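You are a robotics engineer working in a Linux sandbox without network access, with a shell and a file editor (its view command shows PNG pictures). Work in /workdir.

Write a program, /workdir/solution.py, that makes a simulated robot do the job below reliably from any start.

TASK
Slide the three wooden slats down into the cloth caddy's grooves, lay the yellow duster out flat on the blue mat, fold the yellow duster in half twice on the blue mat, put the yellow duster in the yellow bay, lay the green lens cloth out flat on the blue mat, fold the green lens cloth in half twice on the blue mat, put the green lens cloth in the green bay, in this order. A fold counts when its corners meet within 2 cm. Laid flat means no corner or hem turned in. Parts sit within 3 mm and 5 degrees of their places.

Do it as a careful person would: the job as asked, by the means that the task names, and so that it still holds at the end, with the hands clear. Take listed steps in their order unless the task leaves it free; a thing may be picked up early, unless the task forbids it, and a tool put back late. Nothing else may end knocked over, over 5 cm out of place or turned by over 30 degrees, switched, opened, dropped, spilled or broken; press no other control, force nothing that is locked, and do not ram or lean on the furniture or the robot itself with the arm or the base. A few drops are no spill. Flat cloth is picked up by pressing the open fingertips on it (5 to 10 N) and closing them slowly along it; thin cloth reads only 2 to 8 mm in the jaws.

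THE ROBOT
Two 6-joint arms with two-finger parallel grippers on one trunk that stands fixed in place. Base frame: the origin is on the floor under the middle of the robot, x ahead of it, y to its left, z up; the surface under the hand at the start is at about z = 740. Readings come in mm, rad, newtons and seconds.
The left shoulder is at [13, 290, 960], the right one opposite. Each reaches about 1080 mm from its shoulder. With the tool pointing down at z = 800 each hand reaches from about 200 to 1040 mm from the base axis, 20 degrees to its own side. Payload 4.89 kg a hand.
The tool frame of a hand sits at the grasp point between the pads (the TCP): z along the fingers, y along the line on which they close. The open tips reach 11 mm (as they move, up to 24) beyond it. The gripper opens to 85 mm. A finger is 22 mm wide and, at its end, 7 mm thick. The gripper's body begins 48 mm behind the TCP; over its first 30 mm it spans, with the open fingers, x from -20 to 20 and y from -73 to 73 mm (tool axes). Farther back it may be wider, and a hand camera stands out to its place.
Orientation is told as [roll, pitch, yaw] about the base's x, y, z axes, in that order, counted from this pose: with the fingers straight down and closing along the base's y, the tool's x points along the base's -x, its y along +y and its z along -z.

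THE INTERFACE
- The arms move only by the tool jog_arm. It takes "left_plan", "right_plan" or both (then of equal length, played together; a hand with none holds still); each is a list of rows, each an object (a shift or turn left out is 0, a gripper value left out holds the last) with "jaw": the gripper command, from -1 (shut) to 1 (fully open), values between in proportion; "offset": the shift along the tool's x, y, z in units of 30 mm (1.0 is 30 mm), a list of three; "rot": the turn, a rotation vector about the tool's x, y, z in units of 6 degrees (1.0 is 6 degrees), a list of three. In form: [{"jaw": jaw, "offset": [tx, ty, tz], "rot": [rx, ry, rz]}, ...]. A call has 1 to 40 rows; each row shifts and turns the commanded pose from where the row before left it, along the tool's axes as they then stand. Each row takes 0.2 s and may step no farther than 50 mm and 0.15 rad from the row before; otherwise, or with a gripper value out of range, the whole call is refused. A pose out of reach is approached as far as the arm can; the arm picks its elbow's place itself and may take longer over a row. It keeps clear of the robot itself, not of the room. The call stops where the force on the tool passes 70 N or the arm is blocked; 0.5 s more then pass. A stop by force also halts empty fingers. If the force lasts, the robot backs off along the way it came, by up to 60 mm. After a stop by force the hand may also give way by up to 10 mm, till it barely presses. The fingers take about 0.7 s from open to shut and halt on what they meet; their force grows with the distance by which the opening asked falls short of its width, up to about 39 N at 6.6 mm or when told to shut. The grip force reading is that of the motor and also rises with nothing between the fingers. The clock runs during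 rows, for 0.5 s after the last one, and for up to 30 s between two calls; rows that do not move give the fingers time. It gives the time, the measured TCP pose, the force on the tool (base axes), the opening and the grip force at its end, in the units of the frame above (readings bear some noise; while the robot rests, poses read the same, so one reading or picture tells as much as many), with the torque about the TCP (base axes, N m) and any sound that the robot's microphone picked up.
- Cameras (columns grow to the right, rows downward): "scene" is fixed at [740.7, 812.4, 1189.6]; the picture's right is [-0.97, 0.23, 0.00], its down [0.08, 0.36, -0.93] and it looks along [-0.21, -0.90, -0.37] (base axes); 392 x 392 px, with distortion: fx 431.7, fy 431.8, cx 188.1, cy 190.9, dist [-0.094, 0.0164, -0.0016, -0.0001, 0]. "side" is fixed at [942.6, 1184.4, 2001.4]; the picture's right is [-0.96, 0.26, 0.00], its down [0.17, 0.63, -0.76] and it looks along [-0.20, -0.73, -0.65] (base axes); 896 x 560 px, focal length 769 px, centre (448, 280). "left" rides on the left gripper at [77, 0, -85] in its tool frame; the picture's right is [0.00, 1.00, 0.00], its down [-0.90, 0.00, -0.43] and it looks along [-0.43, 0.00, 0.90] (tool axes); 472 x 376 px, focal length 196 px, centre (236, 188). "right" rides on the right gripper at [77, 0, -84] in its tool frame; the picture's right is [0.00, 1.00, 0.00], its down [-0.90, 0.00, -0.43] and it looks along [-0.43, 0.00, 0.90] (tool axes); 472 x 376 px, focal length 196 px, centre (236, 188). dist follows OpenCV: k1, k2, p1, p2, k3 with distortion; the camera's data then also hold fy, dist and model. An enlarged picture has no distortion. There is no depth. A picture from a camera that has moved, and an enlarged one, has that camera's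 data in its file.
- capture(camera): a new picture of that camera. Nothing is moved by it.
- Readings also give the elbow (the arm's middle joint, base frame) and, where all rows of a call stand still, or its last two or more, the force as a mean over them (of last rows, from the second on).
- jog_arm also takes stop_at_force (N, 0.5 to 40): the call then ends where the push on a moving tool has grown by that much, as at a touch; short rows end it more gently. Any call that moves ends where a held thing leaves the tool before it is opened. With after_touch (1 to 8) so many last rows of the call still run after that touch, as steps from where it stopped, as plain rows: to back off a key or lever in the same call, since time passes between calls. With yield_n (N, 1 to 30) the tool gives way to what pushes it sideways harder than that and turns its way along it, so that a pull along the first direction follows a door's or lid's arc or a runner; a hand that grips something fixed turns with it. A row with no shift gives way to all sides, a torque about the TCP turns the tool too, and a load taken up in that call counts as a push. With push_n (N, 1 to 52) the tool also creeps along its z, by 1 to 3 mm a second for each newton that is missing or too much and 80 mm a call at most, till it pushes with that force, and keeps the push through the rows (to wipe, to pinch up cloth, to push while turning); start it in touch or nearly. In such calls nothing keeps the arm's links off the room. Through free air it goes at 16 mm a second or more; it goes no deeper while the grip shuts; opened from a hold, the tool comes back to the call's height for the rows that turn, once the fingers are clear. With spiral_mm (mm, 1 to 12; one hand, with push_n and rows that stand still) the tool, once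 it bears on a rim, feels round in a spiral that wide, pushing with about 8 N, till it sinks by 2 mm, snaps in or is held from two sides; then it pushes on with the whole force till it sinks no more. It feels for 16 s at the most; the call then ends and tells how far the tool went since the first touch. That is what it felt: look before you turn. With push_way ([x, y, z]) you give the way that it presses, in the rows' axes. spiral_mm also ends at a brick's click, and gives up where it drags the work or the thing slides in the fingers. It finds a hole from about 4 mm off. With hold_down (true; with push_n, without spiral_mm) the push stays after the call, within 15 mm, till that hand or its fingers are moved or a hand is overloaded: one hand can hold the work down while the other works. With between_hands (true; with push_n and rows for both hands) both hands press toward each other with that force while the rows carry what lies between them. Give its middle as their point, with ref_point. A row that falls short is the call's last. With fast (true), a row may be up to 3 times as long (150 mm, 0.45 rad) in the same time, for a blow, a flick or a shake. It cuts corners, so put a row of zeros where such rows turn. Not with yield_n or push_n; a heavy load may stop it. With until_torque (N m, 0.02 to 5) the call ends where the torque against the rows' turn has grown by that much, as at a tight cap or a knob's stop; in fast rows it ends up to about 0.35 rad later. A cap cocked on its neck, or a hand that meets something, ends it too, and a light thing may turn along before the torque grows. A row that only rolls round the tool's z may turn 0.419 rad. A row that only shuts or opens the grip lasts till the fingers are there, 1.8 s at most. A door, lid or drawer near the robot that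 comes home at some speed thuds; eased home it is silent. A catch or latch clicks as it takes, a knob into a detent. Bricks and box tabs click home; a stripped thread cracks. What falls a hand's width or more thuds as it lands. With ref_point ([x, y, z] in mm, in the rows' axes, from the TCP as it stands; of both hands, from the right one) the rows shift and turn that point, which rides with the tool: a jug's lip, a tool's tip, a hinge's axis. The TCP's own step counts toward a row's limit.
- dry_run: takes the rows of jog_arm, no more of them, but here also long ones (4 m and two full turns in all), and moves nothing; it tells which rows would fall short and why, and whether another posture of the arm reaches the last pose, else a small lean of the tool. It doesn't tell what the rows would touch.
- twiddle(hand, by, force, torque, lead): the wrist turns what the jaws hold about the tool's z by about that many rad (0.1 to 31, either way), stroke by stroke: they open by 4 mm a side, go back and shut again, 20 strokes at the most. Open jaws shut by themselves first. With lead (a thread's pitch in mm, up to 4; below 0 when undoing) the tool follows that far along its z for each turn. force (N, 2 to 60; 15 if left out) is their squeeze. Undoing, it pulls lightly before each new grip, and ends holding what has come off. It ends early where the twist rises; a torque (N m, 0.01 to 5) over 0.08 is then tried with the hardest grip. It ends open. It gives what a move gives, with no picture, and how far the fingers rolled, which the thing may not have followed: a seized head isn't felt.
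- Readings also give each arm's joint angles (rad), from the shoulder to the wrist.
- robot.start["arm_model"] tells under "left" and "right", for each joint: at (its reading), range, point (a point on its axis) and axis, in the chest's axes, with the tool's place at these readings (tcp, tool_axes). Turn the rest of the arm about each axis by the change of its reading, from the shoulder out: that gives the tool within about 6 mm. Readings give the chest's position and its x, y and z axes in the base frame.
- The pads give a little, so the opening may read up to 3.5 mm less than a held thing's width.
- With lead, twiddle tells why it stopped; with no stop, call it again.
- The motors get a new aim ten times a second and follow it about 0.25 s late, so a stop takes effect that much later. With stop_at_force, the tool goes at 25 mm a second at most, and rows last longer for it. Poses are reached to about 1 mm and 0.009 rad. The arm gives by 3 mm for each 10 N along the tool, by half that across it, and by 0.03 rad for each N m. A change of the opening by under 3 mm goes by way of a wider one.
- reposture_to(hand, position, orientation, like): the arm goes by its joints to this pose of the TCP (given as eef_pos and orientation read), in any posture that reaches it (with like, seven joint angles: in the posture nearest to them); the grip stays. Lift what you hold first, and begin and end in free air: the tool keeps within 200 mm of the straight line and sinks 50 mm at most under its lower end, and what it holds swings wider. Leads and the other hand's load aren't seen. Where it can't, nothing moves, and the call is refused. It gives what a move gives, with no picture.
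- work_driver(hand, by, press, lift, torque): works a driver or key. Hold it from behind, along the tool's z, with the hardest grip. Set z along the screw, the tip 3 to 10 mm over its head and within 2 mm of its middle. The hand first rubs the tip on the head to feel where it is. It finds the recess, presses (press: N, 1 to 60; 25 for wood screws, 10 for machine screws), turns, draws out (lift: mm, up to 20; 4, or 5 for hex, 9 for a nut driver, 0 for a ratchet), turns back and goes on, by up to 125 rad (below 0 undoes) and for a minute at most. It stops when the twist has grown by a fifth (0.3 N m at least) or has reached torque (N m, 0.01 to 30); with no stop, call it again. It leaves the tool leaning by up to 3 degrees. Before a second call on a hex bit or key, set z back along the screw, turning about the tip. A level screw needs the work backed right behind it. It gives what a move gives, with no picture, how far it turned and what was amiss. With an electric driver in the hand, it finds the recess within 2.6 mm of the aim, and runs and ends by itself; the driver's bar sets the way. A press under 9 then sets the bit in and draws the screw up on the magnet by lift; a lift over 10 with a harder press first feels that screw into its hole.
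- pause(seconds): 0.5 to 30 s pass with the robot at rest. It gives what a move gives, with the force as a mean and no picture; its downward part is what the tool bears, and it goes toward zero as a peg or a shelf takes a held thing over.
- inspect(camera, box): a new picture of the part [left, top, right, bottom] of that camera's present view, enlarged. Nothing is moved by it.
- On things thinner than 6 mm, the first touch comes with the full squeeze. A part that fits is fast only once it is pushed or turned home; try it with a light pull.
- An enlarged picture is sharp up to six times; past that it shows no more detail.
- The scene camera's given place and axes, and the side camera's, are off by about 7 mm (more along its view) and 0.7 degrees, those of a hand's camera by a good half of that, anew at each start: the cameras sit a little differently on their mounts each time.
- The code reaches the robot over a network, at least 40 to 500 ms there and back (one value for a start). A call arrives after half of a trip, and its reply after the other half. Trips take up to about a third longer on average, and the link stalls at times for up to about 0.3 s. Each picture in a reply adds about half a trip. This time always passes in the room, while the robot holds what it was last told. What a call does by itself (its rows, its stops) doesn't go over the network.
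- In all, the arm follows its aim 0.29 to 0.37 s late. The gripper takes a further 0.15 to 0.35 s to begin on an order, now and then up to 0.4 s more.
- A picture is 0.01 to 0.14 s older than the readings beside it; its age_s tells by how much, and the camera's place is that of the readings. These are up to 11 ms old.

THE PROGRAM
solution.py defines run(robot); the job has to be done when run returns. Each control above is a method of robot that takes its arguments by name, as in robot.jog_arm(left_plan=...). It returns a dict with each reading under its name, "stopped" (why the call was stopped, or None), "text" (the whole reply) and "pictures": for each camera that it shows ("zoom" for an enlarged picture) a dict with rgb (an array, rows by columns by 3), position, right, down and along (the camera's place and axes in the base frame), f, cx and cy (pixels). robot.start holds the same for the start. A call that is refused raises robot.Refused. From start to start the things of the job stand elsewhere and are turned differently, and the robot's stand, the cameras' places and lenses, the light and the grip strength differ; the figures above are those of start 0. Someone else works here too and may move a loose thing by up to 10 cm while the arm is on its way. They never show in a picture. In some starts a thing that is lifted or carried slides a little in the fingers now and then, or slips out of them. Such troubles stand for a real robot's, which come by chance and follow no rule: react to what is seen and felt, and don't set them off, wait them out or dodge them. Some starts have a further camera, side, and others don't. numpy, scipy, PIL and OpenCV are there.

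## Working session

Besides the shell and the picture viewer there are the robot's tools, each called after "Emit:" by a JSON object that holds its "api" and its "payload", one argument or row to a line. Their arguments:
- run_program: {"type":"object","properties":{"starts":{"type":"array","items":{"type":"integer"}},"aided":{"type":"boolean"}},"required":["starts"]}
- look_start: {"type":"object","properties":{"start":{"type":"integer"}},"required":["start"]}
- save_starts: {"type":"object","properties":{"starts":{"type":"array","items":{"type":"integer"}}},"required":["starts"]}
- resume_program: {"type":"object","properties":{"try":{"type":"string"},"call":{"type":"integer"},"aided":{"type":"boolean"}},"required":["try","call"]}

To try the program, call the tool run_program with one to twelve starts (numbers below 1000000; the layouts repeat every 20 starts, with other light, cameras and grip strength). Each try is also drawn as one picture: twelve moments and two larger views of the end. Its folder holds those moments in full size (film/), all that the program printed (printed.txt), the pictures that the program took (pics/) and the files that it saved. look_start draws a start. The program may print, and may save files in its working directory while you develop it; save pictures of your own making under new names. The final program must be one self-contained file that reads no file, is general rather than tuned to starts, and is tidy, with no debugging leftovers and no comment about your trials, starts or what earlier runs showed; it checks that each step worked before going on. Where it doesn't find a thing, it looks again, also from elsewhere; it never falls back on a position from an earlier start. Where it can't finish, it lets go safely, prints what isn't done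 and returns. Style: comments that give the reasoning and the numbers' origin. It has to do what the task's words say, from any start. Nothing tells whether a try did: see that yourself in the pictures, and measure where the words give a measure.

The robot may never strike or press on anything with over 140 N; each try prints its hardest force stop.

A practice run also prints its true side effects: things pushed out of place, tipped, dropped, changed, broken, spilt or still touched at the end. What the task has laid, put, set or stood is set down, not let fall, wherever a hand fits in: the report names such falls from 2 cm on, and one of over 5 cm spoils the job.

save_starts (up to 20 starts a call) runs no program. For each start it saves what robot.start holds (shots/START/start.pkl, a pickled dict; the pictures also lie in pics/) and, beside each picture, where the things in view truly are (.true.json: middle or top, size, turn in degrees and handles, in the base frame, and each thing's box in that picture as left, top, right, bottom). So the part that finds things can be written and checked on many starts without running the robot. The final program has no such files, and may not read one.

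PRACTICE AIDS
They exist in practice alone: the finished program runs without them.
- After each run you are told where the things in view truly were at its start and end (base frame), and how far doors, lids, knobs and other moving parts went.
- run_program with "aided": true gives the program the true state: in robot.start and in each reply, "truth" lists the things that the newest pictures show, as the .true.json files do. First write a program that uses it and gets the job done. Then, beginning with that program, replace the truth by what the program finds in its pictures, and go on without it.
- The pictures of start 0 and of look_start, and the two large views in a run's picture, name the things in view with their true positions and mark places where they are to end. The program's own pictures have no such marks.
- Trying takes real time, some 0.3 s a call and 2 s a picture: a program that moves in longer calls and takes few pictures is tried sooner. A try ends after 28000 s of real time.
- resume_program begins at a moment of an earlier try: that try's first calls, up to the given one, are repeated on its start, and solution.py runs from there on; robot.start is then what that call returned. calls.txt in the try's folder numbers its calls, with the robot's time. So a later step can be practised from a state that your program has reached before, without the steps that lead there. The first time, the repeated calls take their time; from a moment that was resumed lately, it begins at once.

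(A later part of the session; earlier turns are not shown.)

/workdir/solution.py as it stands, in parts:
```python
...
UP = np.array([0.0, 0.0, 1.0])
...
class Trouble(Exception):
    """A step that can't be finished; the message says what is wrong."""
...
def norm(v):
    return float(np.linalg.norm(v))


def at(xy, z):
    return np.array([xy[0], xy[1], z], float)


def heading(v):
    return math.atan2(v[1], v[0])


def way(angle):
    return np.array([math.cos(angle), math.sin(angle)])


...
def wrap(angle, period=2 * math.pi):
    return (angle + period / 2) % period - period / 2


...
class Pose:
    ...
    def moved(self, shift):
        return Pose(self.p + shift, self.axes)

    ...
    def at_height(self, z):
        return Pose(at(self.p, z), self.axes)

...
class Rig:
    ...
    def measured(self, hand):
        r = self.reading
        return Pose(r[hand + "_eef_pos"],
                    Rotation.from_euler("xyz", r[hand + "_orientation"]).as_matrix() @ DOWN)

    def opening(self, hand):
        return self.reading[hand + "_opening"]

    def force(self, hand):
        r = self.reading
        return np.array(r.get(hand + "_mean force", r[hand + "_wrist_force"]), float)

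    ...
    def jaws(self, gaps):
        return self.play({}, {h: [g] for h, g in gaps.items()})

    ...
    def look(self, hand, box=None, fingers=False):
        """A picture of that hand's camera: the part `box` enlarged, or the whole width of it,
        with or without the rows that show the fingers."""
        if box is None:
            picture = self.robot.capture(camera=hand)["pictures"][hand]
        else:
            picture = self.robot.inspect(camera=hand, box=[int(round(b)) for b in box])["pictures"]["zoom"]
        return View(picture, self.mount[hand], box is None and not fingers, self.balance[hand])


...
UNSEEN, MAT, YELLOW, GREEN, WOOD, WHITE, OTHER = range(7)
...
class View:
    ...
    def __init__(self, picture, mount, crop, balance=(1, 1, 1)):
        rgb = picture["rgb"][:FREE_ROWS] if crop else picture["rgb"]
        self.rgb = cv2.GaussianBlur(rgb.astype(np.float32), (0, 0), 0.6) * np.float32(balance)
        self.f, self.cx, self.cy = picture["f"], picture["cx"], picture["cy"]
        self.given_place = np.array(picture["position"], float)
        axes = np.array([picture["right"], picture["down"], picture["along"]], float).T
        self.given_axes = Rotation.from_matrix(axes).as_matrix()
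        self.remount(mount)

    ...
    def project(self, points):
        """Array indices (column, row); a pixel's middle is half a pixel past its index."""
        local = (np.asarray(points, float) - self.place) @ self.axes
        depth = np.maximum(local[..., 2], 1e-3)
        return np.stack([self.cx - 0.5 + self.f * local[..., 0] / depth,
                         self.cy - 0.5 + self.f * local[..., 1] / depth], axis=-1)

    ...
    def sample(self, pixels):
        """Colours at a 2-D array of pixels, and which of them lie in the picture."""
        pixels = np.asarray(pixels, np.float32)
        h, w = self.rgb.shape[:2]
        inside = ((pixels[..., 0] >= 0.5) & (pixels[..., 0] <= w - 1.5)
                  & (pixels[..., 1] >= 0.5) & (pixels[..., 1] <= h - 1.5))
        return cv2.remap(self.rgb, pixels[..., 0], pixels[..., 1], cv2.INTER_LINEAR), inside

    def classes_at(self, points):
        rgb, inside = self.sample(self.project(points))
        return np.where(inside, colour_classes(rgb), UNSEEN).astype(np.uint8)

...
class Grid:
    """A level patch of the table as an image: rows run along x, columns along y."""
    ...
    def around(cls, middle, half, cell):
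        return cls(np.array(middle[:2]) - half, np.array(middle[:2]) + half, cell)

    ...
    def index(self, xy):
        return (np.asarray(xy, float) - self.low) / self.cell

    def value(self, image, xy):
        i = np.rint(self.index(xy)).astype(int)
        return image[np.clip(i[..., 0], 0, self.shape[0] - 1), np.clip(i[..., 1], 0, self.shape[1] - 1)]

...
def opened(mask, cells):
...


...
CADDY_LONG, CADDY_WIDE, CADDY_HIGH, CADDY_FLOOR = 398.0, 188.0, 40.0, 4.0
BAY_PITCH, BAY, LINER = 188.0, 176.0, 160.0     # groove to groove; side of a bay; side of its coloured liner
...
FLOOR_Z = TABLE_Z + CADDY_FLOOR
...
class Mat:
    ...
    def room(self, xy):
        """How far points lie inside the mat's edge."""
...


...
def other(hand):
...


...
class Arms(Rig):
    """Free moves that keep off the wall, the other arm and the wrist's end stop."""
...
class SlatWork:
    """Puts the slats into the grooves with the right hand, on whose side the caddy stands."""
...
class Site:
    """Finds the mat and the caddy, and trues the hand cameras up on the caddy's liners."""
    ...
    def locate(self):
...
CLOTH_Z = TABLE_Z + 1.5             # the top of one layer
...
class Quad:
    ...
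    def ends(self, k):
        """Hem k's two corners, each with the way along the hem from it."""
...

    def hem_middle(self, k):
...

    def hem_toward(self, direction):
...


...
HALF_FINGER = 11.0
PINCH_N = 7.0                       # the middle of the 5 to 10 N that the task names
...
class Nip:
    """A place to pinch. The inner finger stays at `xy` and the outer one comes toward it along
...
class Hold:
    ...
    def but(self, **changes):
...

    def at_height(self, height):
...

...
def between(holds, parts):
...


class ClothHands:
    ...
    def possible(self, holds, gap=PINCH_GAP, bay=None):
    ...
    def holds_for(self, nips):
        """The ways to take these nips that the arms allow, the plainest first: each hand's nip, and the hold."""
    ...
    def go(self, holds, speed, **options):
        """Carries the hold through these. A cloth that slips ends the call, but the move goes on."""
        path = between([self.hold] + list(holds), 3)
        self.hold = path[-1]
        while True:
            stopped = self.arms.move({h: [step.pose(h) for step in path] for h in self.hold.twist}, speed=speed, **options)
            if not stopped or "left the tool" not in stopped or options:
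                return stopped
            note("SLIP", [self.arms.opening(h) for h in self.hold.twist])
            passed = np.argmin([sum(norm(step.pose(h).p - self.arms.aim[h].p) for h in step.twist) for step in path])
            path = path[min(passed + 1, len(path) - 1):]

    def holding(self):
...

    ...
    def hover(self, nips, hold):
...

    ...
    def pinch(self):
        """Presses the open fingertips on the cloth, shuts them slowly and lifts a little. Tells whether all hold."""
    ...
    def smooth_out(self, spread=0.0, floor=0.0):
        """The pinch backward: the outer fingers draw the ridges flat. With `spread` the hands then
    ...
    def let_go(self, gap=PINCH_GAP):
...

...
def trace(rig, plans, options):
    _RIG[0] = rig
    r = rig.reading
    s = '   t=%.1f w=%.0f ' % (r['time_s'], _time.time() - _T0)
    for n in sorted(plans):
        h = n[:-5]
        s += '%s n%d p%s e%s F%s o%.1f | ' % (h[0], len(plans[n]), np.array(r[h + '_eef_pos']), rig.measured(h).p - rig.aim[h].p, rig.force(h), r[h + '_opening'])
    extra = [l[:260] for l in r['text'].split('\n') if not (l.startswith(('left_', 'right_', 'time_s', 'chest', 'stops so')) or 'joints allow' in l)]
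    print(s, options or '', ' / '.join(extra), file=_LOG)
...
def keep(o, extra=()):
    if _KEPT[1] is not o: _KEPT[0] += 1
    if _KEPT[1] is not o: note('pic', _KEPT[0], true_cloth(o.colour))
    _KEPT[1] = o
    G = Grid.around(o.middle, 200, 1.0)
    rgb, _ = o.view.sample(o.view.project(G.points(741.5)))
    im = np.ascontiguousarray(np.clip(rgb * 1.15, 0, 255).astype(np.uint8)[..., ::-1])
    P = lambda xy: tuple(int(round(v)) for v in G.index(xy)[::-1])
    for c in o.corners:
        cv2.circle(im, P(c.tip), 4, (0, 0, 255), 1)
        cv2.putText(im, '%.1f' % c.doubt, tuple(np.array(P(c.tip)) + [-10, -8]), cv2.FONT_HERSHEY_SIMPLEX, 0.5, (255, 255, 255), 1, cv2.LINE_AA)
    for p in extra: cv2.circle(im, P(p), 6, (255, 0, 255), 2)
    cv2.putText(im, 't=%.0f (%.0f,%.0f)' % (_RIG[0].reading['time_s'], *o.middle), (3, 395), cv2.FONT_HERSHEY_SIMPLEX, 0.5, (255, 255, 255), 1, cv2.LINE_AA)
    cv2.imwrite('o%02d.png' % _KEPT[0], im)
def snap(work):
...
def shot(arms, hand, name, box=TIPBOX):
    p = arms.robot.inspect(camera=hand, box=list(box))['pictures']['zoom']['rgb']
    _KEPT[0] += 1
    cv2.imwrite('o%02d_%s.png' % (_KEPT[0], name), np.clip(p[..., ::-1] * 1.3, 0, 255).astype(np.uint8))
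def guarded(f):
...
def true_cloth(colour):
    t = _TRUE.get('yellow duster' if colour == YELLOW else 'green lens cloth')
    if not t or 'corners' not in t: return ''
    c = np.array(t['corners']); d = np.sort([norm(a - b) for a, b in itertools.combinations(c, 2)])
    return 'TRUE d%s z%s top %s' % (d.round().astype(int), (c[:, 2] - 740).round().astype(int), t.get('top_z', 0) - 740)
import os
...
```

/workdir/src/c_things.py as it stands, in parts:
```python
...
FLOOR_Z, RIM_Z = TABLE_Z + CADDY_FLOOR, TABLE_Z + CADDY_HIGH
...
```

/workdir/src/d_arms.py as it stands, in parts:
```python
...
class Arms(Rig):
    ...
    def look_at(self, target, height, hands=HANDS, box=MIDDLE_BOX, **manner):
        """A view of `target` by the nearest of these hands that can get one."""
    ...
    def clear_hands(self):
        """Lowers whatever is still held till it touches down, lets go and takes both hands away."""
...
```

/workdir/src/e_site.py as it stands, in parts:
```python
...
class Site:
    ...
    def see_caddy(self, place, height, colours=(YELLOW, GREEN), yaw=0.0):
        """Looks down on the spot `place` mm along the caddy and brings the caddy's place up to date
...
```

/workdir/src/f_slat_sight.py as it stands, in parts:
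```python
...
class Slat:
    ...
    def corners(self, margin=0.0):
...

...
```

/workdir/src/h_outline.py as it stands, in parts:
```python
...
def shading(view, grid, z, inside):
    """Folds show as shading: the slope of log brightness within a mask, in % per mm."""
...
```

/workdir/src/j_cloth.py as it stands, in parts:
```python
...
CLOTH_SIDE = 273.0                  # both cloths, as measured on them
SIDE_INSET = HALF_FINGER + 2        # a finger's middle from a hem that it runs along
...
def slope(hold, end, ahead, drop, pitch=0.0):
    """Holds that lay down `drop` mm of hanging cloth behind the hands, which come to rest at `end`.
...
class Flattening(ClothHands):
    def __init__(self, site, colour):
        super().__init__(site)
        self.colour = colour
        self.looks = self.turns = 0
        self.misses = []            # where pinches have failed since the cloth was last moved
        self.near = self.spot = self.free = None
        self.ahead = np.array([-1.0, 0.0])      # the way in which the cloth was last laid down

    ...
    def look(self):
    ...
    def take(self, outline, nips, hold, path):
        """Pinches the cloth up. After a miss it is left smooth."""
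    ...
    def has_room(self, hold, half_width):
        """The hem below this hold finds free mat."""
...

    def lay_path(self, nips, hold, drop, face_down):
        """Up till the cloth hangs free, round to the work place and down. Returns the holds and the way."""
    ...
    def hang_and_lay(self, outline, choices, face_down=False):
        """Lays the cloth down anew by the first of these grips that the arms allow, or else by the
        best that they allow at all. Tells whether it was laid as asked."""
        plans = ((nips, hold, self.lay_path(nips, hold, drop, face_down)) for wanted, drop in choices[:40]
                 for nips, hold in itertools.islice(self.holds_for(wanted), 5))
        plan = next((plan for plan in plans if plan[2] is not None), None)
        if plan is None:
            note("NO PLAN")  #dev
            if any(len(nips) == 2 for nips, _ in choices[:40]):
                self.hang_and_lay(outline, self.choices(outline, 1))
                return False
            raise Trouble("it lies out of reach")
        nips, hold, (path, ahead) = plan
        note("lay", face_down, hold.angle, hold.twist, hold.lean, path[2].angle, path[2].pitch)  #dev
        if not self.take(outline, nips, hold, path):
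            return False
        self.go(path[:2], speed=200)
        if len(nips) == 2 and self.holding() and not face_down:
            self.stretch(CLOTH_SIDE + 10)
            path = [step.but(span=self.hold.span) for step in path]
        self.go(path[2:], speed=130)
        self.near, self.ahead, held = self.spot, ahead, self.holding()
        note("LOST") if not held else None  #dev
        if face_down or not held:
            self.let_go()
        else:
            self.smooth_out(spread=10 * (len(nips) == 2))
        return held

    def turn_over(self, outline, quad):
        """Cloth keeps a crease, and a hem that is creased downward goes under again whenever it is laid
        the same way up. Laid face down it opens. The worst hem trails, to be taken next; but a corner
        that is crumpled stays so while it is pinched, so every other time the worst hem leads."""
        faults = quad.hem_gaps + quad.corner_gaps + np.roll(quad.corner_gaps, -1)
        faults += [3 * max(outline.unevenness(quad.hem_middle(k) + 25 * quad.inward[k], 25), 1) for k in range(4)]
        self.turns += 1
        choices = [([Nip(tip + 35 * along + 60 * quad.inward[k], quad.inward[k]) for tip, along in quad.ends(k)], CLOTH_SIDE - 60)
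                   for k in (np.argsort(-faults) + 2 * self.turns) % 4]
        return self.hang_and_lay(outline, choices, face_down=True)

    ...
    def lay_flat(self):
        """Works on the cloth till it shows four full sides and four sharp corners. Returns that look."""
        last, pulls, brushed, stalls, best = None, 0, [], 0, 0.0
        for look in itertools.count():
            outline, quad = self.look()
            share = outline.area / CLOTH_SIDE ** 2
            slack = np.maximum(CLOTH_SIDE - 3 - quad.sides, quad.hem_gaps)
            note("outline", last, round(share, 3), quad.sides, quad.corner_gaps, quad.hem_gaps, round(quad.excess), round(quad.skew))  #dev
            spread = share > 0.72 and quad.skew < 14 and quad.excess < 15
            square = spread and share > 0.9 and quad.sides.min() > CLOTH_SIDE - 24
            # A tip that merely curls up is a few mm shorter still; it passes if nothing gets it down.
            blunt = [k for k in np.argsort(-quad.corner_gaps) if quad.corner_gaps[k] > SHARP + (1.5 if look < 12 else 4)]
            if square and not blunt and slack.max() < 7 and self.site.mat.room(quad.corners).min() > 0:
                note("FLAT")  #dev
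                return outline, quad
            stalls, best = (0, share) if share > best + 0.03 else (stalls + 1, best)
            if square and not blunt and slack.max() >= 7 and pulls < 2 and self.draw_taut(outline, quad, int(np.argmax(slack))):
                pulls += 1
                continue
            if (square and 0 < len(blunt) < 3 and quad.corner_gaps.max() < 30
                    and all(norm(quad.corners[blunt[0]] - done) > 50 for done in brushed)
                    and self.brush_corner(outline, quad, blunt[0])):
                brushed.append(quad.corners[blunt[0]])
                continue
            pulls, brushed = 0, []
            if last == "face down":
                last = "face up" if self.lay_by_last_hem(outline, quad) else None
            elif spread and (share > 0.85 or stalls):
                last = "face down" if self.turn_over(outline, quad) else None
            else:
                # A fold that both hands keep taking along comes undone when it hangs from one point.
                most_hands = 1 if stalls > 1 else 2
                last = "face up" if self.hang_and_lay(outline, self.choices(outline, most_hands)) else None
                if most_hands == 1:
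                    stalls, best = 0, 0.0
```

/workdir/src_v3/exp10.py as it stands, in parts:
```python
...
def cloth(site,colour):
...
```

```bash
cd /workdir/src
python3 - <<'EOF'
s=open('j_cloth.py').read()
def rep(a,b):
    global s
    assert s.count(a)==1,(s.count(a),a)
    s=s.replace(a,b)
rep('''    def turn_over(self, outline, quad):
        """Cloth keeps a crease, and a hem that is creased downward goes under again whenever it is laid
        the same way up. Laid face down it opens. The worst hem trails, to be taken next; but a corner
        that is crumpled stays so while it is pinched, so every other time the worst hem leads."""''','''    def turn_over(self, outline, quad, worst_leads):
        """Cloth keeps a crease, and a hem that is creased downward goes under again whenever it is laid
        the same way up. Laid face down it opens. As a rule the worst hem trails, to be taken next."""''')
rep("        self.turns += 1\n","")
rep("(np.argsort(-faults) + 2 * self.turns) % 4","(np.argsort(-faults) + (0 if worst_leads else 2)) % 4")
rep("self.looks = self.turns = 0","self.looks = 0")
rep("last, pulls, brushed, stalls, best = None, 0, [], 0, 0.0","last, pulls, brushed, stalls, best, corner_turns = None, 0, [], 0, 0.0, 0")
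rep('''                last = "face down" if self.turn_over(outline, quad) else None''','''                # A crumpled corner stays so as long as it is the one that gets pinched.
                only_corners = square and quad.hem_gaps.max() < 12
                corner_turns += only_corners
                last = "face down" if self.turn_over(outline, quad, only_corners and corner_turns % 2 == 0) else None''')
rep('''            if square and not blunt and slack.max() < 7 and self.site.mat.room(quad.corners).min() > 0:''','''            if square and not blunt and slack.max() < 7 and self.site.mat.room(quad.corners).min() > 0:''')
open('j_cloth.py','w').write(s)
EOF
cat > k_fold.py <<'EOF'


# ---------------------------------------------------------------- folding and putting away

FOLD_GAP = 38.0                     # a ridge that is high enough for two layers
CREASE_PITCH = 0.5                  # tips the held crease forward, so that it lies down when let go
# Fingertips on two loose layers tend to take the upper one alone. So the first fold leaves the lower
# hem sticking out by less than half of the 20 mm allowed, for a finger's corner to stand on.
LEDGE = 9.0
MEET = 18.0                         # of the 20 mm within which corners must meet; the rest is the look's error


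def is_folded(quad, folds):
    """Whether an outline is that of a cloth folded so often, with its corners together. Corners that
    miss each other across a fold add half of that to the width; along a fold they add all of it."""
    short, long = sorted((quad.sides[0::2], quad.sides[1::2]), key=np.mean)
    across = np.abs(2 * short - CLOTH_SIDE).max()
    along = max(long.max() - CLOTH_SIDE, 0.0) if folds == 1 else np.abs(2 * long - CLOTH_SIDE).max()
    note("folded", folds, quad.sides, quad.corner_gaps, quad.hem_gaps, round(quad.excess), round(quad.skew), "miss", round(math.hypot(across, along)))  #dev
    return (math.hypot(across, along) < MEET and long.min() > CLOTH_SIDE / folds - 16
            and quad.corner_gaps.max() < 11 and quad.hem_gaps.max() < 11 and quad.excess < 7)


class ClothWork(Flattening):
    def crease_nips(self, outline, quad, k, open_end):
        """The two ends of the line that halves hems k and k + 2. `open_end` is the inset and lean at
        the end where two hems lie loose on each other, if there is one."""
        closing, nips = quad.along[k], []
        for hem in (k, k + 2):
            middle, inward = quad.hem_middle(hem), quad.inward[hem]
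            near = outline.rim[np.argsort(np.linalg.norm(outline.rim - middle, axis=1))[:25]]
            inset, lean = open_end if open_end and inward @ self.ahead > 0 else (SIDE_INSET, None)
            nips.append(Nip(middle + (np.median((near - middle) @ inward) + inset) * inward + FOLD_GAP / 2 * closing,
                            closing, inward, FOLD_GAP, FIRM_N if open_end else PINCH_N, lean))
        return nips

    def fold_plans(self, outline, quad, open_end):
        """The first fold is laid down turned by some 40 degrees, so that the second one too runs
        from one hand to the other."""
        if open_end:
            hems, angles = [int(np.argmax(quad.sides[:2]))], (0.0, -0.4, 0.4, -0.8, 0.8)
        else:
            hems, angles = sorted((0, 1), key=lambda k: -abs(quad.along[k, 0])), (-0.7, -0.45, 0.7, 0.0)
        for k in hems:
            half = (quad.sides[k] + quad.sides[k + 2]) / 4
            drop = half - FOLD_GAP / 2
            for nips, hold in itertools.islice(self.holds_for(self.crease_nips(outline, quad, k, open_end)), 5):
                for angle, forward in itertools.product(angles, (-1, 1)):
                    ahead = forward * way(angle)
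                    down = slope(hold.but(angle=angle), self.spot + ahead * (half / 2 - 8), ahead, drop, CREASE_PITCH)
                    path = [hold.at_height(drop + 30)] + down
                    if self.has_room(down[1], hold.span / 2 + SIDE_INSET) and self.possible(between([hold] + path, 2)):
                        yield nips, hold, path, ahead, forward * way(hold.angle)

    def lower_layer_came(self, hand, inset):
        """Lifts a little and looks under the ridge: the mat must show where the hems were."""
        nip = self.nips[hand]
        edge = nip.xy - FOLD_GAP / 2 * nip.closing - inset * nip.inward
        self.go([self.hold.at_height(50)], speed=80)
        points = np.array([[at(edge + depth * nip.inward + aside * nip.closing, CLOTH_Z) for aside in np.linspace(-8, 8, 9)]
                           for depth in np.linspace(3, 9, 5)]) + at(FOLD_GAP / 2 * nip.closing, 0)
        view = self.arms.look(hand, fingers=True)
        share = np.mean(view.classes_at(points) == self.colour)
        keepview(view, points.reshape(-1, 3), "%.2f o%.1f" % (share, self.arms.opening(hand)))  #dev
        note("lying", round(share, 2))  #dev
        return abs(wrap(self.hold.twist[hand])) > math.pi / 2 or share < 0.6

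    def fold(self, outline, quad, open_end=None):
        """Pinches the cloth along the line of the fold and lifts it: the halves hang down face to face with
        their corners together, and are laid down as one. No hem is gripped, so none gets turned in.
        Tells whether it was laid down; the half that leads ends underneath."""
        plan = next(self.fold_plans(outline, quad, open_end), None)
        if plan is None:
            note("NO FOLD PLAN")  #dev
            return False
        nips, hold, path, ahead, lower = plan
        if not open_end:
            hold = hold.but(middle=hold.middle - at(lower * LEDGE / 2, 0))
        note("fold", open_end, hold.angle, hold.twist, hold.lean, path[-1].angle, ahead)  #dev
        if not self.take(outline, nips, hold, path):
            return False
        if open_end and not self.lower_layer_came(max(nips, key=lambda h: nips[h].inward @ self.ahead), open_end[0]):
            self.smooth_out()
            return False
        self.go(path[:2], speed=110)
        self.go(path[2:], speed=100)
        note("LOST") if not self.holding() else None  #dev
        self.near, self.ahead = self.spot, ahead
        self.arms.jaws(dict.fromkeys(nips, 14.0))
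        self.go([self.hold.at_height(20), self.hold.at_height(60).but(pitch=0.0)], speed=70)
        return True

    def open_out(self, outline, quad):
        """Undoes a poor fold: a light pinch well inside the loose corners takes the top layer alone."""
        k = quad.hem_toward(-self.ahead)
        nips = [Nip(tip + 25 * along + 58 * quad.inward[k], quad.inward[k], force=5.0) for tip, along in quad.ends(k)]
        note("OPEN OUT")  #dev
        self.hang_and_lay(outline, [(nips, CLOTH_SIDE - 40), (nips[:1], 1.3 * CLOTH_SIDE)])

    def fold_twice(self, outline, quad):
        """Folds the flat cloth. Returns the look at the packet, or None if it must be laid out again."""
        if not self.fold(outline, quad):
            self.fold_misses += 1
            if self.fold_misses % 3 == 0:
                self.turn_over(*self.look(), False)
            return None
        outline, quad = self.look()
        # Leaning, a fingertip stands on the ledge with its corner; flat, it must be well inside.
        for open_end in ((HALF_FINGER + 3, 0.3), (22.0, None), (HALF_FINGER + 2, 0.3)):
            if not is_folded(quad, 1):
                break
            laid = self.fold(outline, quad, open_end)
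            outline, quad = self.look()
            if laid:
                if is_folded(quad, 2):
                    return outline, quad
                break
        self.open_out(outline, quad)
        return None

    def stow_plans(self, quad, inset):
        """By the middle of the last crease, which holds all layers together: the outer finger comes along
        the mat and shoves the edge up against the inner one. Then over the bay toward one of the
        caddy's long walls, which are lower than the slats."""
        caddy = self.site.caddy
        bay = caddy.bay(self.colour)
        k = quad.hem_toward(self.ahead)
        nip = Nip(quad.hem_middle(k) + inset * quad.inward[k], quad.inward[k], gap=inset + 8, force=FIRM_N)
        length = (quad.sides[k - 1] + quad.sides[k - 3]) / 2
        drop = length - inset + 8
        # Forth and height: the hem touches down half a length before the bay's middle, and trails.
        stages = ((-45, drop + 75), (-50, drop + 20), (-length / 2, drop + 8), (35 - length / 2, drop - 20), (length / 2 - inset, 10))
        for nips, hold in sorted(self.holds_for([nip]), key=lambda pair: (max(map(abs, pair[1].lean.values())) > 0.2, "left" in pair[0])):
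            for lean, ahead, turns in itertools.product((0.0, 0.1, -0.1), (caddy.across, -caddy.across), (0, 1, -1)):
                angle = hold.angle + wrap(heading(-ahead) - hold.angle) + 2 * math.pi * turns
                turned = hold.but(angle=angle, lean=dict.fromkeys(nips, lean))
                path = [hold.at_height(drop + 80)] + [turned.but(middle=at(bay + ahead * forth, FLOOR_Z + height)) for forth, height in stages]
                path[-1] = path[-1].but(pitch=-0.18)
                if self.possible(between([hold] + path, 3), gap=18):
                    # The pitch makes up for the packet's thickness under the inner finger.
                    yield nips, hold.but(pitch=-0.12), path, ahead, drop

    def bay_points(self, half, cell):
        caddy = self.site.caddy
        steps = np.arange(-half, half + 1, cell)
        xy = caddy.bay(self.colour) + steps[:, None, None] * caddy.along + steps[None, :, None] * caddy.across
        return np.dstack([xy, np.full(xy.shape[:2], FLOOR_Z)])

    def carry_to_bay(self, outline, quad):
        """Tells whether the packet was let go in its bay."""
        caddy, inset = self.site.caddy, STOW_INSET[0]
        self.site.see_caddy((caddy.bay(self.colour) - caddy.middle) @ caddy.along, 300, (self.colour,))
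        plan = next(self.stow_plans(quad, inset), None)
        if plan is None:
            raise Trouble("no hand reaches both it and its bay")
        nips, hold, path, ahead, drop = plan
        hand, = nips
        note("stow", inset, hold.angle, hold.twist, hold.lean, path[-1].angle, path[-1].lean)  #dev
        if not self.take(outline, nips, hold, path):
            return False
        shot(self.arms, hand, "grip", (150, 150, 322, 290))  #dev
        self.go(path[:2], speed=130)
        spy(self.arms, "scene", path[1].middle - UP * 70, 130, "carry")  #dev
        # Liner and cloth have one colour; any other below the hand means that the caddy was moved.
        label = self.arms.look(hand).classes_at(self.bay_points(60, 10))
        over_bay = np.mean(np.isin(label, (self.colour, UNSEEN, OTHER))) > 0.8
        note("over bay", np.bincount(label.ravel(), minlength=7), self.arms.opening(hand))  #dev
        if over_bay:
            self.go(path[2:], speed=80)
        else:
            ahead = self.ahead
            self.go(path[:1] + slope(hold, hold.middle[:2], ahead, drop), speed=100)
        held = self.holding()
        self.arms.jaws({hand: 18.0})
        # Going on a little, the inner finger lays the edge flat that was shoved up.
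        self.go([self.hold.but(middle=self.hold.middle + at(ahead * forth, up))
                 for forth, up in ((6, 4), (inset - 12, 18), (inset - 12, 70))], speed=60)
        self.near = self.near if held else None
        return over_bay and held

    def lies_in_bay(self):
        """Nothing of it may show over the walls or the slats, and it must be about as even as a packet is."""
        caddy = self.site.caddy
        bay = caddy.bay(self.colour)
        view = self.arms.look_at(at(bay, FLOOR_Z), 330, ("right",))
        grid = Grid.around(bay, 130, 1.0)
        points = grid.points(RIM_Z)
        off_middle = np.abs((points[..., :2] - bay) @ np.array([caddy.along, caddy.across]).T).max(axis=-1)
        beyond = opened((view.classes_at(points) == self.colour) & (off_middle > BAY / 2 + 3), 3).sum()
        rumpled = np.mean(shading(view, grid, FLOOR_Z + 8, off_middle < 62)[off_middle < 58] > 2.0)
        keepview(view, np.zeros((0, 3)), "%d %.3f" % (beyond, rumpled), "bay")  #dev
        note("IN BAY", beyond, round(rumpled, 3), true_cloth(self.colour))  #dev
        return beyond < 150 and rumpled < 0.15

    def fetch_from_bay(self):
        """Takes a cloth that came undone in its bay back to the work place."""
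        caddy = self.site.caddy
        for aside in (0, 25, -25):
            nip = Nip(caddy.bay(self.colour) + aside * caddy.along + 25 * caddy.across, caddy.across, gap=50.0, force=FIRM_N)
            plans = ((nips, hold, self.lay_path(nips, hold, CLOTH_SIDE, False)) for nips, hold in self.holds_for([nip]))
            nips, hold, plan = next((plan for plan in plans if plan[2] is not None), (None,) * 3)
            note("FETCH", plan is not None)  #dev
            if plan is not None:
                self.hover(nips, hold.at_height(CADDY_FLOOR + 12), plan[0])
                got = self.pinch()
                if got:
                    self.go(plan[0], speed=130)
                self.let_go()
                if got:
                    self.near = self.spot
                    return
        self.near = None

    def stow(self, outline, quad):
        """Tells whether the packet lies in its bay, folded as it was."""
        for _ in range(3):
            if self.carry_to_bay(outline, quad):
                if self.lies_in_bay():
                    return True
                break
            if self.near is None:
                break
            outline, quad = self.look()
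            if not is_folded(quad, 2):
                self.open_out(outline, quad)
                return False
        else:
            return False
        self.fetch_from_bay()
        return False

    def run(self):
        """Whatever goes wrong on the way, the cloth is laid out again and the steps are taken in order."""
        self.fold_misses = 0
        for tries_left in (2, 1, 0):
            try:
                while True:
                    packet = self.fold_twice(*self.lay_flat())
                    if packet and self.stow(*packet):
                        return
            except Trouble as trouble:  #dev
                note("TROUBLE", trouble)  #dev
                if not tries_left:  #dev
                    raise  #dev
                self.arms.clear_hands()  #dev
                self.near = None  #dev
            except Trouble:
                if not tries_left:
                    raise
                self.arms.clear_hands()
                self.near = None


def run(robot):
    arms = Arms(robot)
    site = Site(arms)
    steps = [("the slats", SlatWork(site)), ("the yellow duster", ClothWork(site, YELLOW)),
             ("the green lens cloth", ClothWork(site, GREEN))]
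    try:
        site.locate()
        while steps:
            steps[0][1].run()
            print("Done:", steps.pop(0)[0])
    except Trouble as trouble:
        print(f"Not done: {', '.join(name for name, _ in steps)} ({trouble})")
    try:
        arms.clear_hands()
    except Trouble as trouble:
        print(f"The hands aren't back in their places ({trouble})")
EOF
cat > z_trace.py <<'EOF'

np.set_printoptions(precision=1, suppress=True, linewidth=200)
import time as _time, pickle as _pickle, os
_LOG = open('log.txt', 'w', buffering=1)
_T0 = _time.time()
_RIG = [None]
STOW_INSET = [34]
def trace(rig, plans, options):
    _RIG[0] = rig
    r = rig.reading
    s = '   t=%.1f w=%.0f ' % (r['time_s'], _time.time() - _T0)
    for n in sorted(plans):
        h = n[:-5]
        s += '%s n%d p%s e%s F%s o%.1f | ' % (h[0], len(plans[n]), np.array(r[h + '_eef_pos']), rig.measured(h).p - rig.aim[h].p, rig.force(h), r[h + '_opening'])
    extra = [l[:260] for l in r['text'].split('\n') if not (l.startswith(('left_', 'right_', 'time_s', 'chest', 'stops so')) or 'joints allow' in l)]
    print(s, options or '', ' / '.join(extra), file=_LOG)
    e = ' '.join(extra)
    if 'out of reach' in e or 'left the tool' in e or (r['stopped'] and 'as was asked' not in e): note('STOP', e[:150])
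def note(*a):
    print('#t=%.0f' % (_RIG[0].reading['time_s'] if _RIG[0] else 0), *a, file=_LOG)
_KEPT = [0, None]
def keep(o, extra=(), colour=None):
    if _KEPT[1] is not o: _KEPT[0] += 1; o.number = _KEPT[0]; note('pic', _KEPT[0], true_cloth(colour))
    _KEPT[1] = o
    G = Grid.around(o.middle, 200, 1.0)
    rgb, _ = o.view.sample(o.view.project(G.points(741.5)))
    im = np.ascontiguousarray(np.clip(rgb * 1.15, 0, 255).astype(np.uint8)[..., ::-1])
    P = lambda xy: tuple(int(round(v)) for v in G.index(xy)[::-1])
    for p in extra: cv2.circle(im, P(p), 5, (255, 0, 255), 1)
    cv2.putText(im, 't=%.0f (%.0f,%.0f)' % (_RIG[0].reading['time_s'], *o.middle), (3, 395), cv2.FONT_HERSHEY_SIMPLEX, 0.5, (255, 255, 255), 1, cv2.LINE_AA)
    cv2.imwrite('o%02d.png' % o.number, im)
def shot(arms, hand, name, box):
    p = arms.robot.inspect(camera=hand, box=list(box))['pictures']['zoom']['rgb']
    _KEPT[0] += 1
    cv2.imwrite('o%02d_%s.png' % (_KEPT[0], name), np.clip(p[..., ::-1] * 1.3, 0, 255).astype(np.uint8))
def guarded(f):
    def run(robot):
        import traceback
        try: f(Tap(robot))
        except Exception as e:
            note('EXC', traceback.format_exc()); print('EXC', repr(e)[:150])
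    return run
_FIX = {}
def spy(arms, cam, point, half, name):
    c = arms.robot.start['pictures'][cam]
    d = np.array(point, float) - c['position']
    z = d @ c['along']; u = c['cx'] + c['f'] * (d @ c['right']) / z; v = c['cy'] + c['f'] * (d @ c['down']) / z
    r = c['f'] * half / z
    H, W = c['rgb'].shape[:2]; r = min(r, 150); u = np.clip(u, r + 1, W - r - 1); v = np.clip(v, r + 1, H - r - 1)
    try: p = arms.robot.inspect(camera=cam, box=[int(u - r), int(v - r), int(u + r), int(v + r)])['pictures']['zoom']['rgb']
    except Exception as e: return note('spy', repr(e))
    _KEPT[0] += 1
    cv2.imwrite('o%02d_%s.png' % (_KEPT[0], name), np.clip(p[..., ::-1] * 1.3, 0, 255).astype(np.uint8))
_TRUE = {}
_SLATS = []
class Tap:
    def __init__(s, r): s._r = r; s.start = r.start; s.Refused = r.Refused
    def __getattr__(s, n):
        def call(**k):
            r = getattr(s._r, n)(**k)
            for t in r.get('truth') or []:
                _TRUE[t['name']] = t
            sl = [t for t in r.get('truth') or [] if 'slat' in t['name']]
            if sl: _SLATS[:] = sl
            return r
        return call
def true_slats():
    return [(t['centre'], t['yaw'], t['tilt']) for t in _SLATS]
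def true_cloth(colour):
    t = _TRUE.get('yellow duster' if colour == YELLOW else 'green lens cloth')
    if not t or 'corners' not in t: return ''
    c = np.array(t['corners']); d = np.sort([norm(a - b) for a, b in itertools.combinations(c, 2)])
    return 'TRUE d%s z%s top %s' % (d.round().astype(int), (c[:, 2] - 740).round().astype(int), t.get('top_z', 0) - 740)
def keepview(view, points, text, name='v'):
    im = np.ascontiguousarray(np.clip(view.rgb * 1.3, 0, 255).astype(np.uint8)[..., ::-1])
    for p in view.project(points): cv2.circle(im, (int(p[0]), int(p[1])), 0, (255, 0, 255), -1)
    cv2.putText(im, text, (3, im.shape[0] - 8), cv2.FONT_HERSHEY_SIMPLEX, 0.8, (255, 255, 255), 2, cv2.LINE_AA)
    _KEPT[0] += 1
    cv2.imwrite('o%02d_%s.png' % (_KEPT[0], name), im)
def keepslat(views, slat):
    ims = []
    for v in views:
        im = np.ascontiguousarray(np.clip(v.rgb * 1.2, 0, 255).astype(np.uint8)[..., ::-1])
        cv2.polylines(im, [cv2.convexHull(np.rint(v.project(slat.corners())).astype(np.int32))], True, (255, 0, 255), 1)
        ims.append(im)
    _KEPT[0] += 1
    cv2.imwrite('o%02d_fallen.png' % _KEPT[0], np.hstack(ims))
def start_number():
    return int(os.getcwd().split('start')[-1])
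EOF
cd ..; cat > mk.sh <<'EOF'
#!/bin/bash
# ./mk.sh expN : dev build; ./mk.sh final : stripped build
cd /workdir/src
if [ "$1" = final ]; then cat [a-k]_*.py | grep -v '#dev$' > ../solution.py
else cat [a-k]_*.py z_trace.py $1.py > ../solution.py; fi
cd ..; python3 -m py_compile solution.py && python3 lint.py
EOF
cat > lint.py <<'EOF'
import ast,builtins,symtable
src=open('/workdir/solution.py').read()
top=symtable.symtable(src,'s','exec')
g={s.get_name() for s in top.get_symbols() if s.is_assigned() or s.is_imported() or s.is_namespace()}
used=set()
def walk(t):
    for s in t.get_symbols():
        if s.is_referenced() and (s.is_global() or t is top):
            used.add(s.get_name())
            if s.get_name() not in g and not hasattr(builtins,s.get_name()): print('UNDEFINED',s.get_name(),'in',t.get_name())
        if t.get_type()=='function' and s.is_local() and not s.is_referenced() and s.get_name() not in('_','self','.0') and not any(s.get_name() in [x.get_name() for x in c.get_symbols()] for c in t.get_children()): print('unused local',s.get_name(),'in',t.get_name())
    for c in t.get_children(): walk(c)
walk(top)
print('unused globals',sorted(n for n in g-used if not n.startswith('_')))
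tree=ast.parse(src)
defs={n.name for n in ast.walk(tree) if isinstance(n,ast.FunctionDef)}
stores={n.attr for n in ast.walk(tree) if isinstance(n,ast.Attribute) and isinstance(n.ctx,ast.Store)}
loads={n.attr for n in ast.walk(tree) if isinstance(n,ast.Attribute) and isinstance(n.ctx,ast.Load)}
own={n.attr for n in ast.walk(tree) if isinstance(n,ast.Attribute) and isinstance(n.ctx,ast.Load) and (isinstance(n.value,ast.Name) and n.value.id in('self','arms','site','caddy','quad','outline','hold','slat','held','nip','view','pose','grid') or isinstance(n.value,ast.Attribute) and n.value.attr in('arms','site','caddy','hold','mat'))}
print('unknown attrs',sorted(own-defs-stores))
print('unused attrs',sorted(a for a in (defs|stores)-loads-used if not a.startswith('_')))
print(len(src.splitlines()),'lines; longest',max(map(len,src.splitlines())))
EOF
cat > src/exp15.py <<'EOF'
run = guarded(run)
EOF
./mk.sh exp15
```

```text
unused local still in move
unused local legs_at in move
unused local within in settle
unused local least in blobs
unused local label in find_caddy
unused local on_mat in find_caddy
unused local colours in fit_caddy
unused local axes in misfit
unused local hand in can
unused local postures in best_rest
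unused local routes in route_gap
unused local over in travel
unused local height in survey
unused local x in survey
unused local along in fit_slat
unused local known in fit_fallen_slat
unused local mat in fit_fallen_slat
unused local slat in outlines
unused local gap in hand_points
unused local held in set_down
unused local place in set_down
unused local along in drag_clear
unused local view in run
unused local empty in seated
unused local slat in best_grip
unused local lean in best_grip
unused local marks in __init__
unused local goal in toward
unused local parts in between
unused local gap in clear_of_caddy
unused local poses in hover
unused local sideways in work_jaws
unused local steps in pinch
unused local shift in draw_apart
unused local look in lay_flat
unused local edge in lower_layer_came
unused local depth in lower_layer_came
unused local bay in stow_plans
unused local turned in stow_plans
unused globals ['start_number']
unknown attrs ['hand']
unused attrs ['above', 'apply', 'loss', 'misfit', 'mix', 'nips_at', 'offer', 'outlines', 'placed', 'start_number', 'stencil', 'wood_within']
2307 lines; longest 162
```

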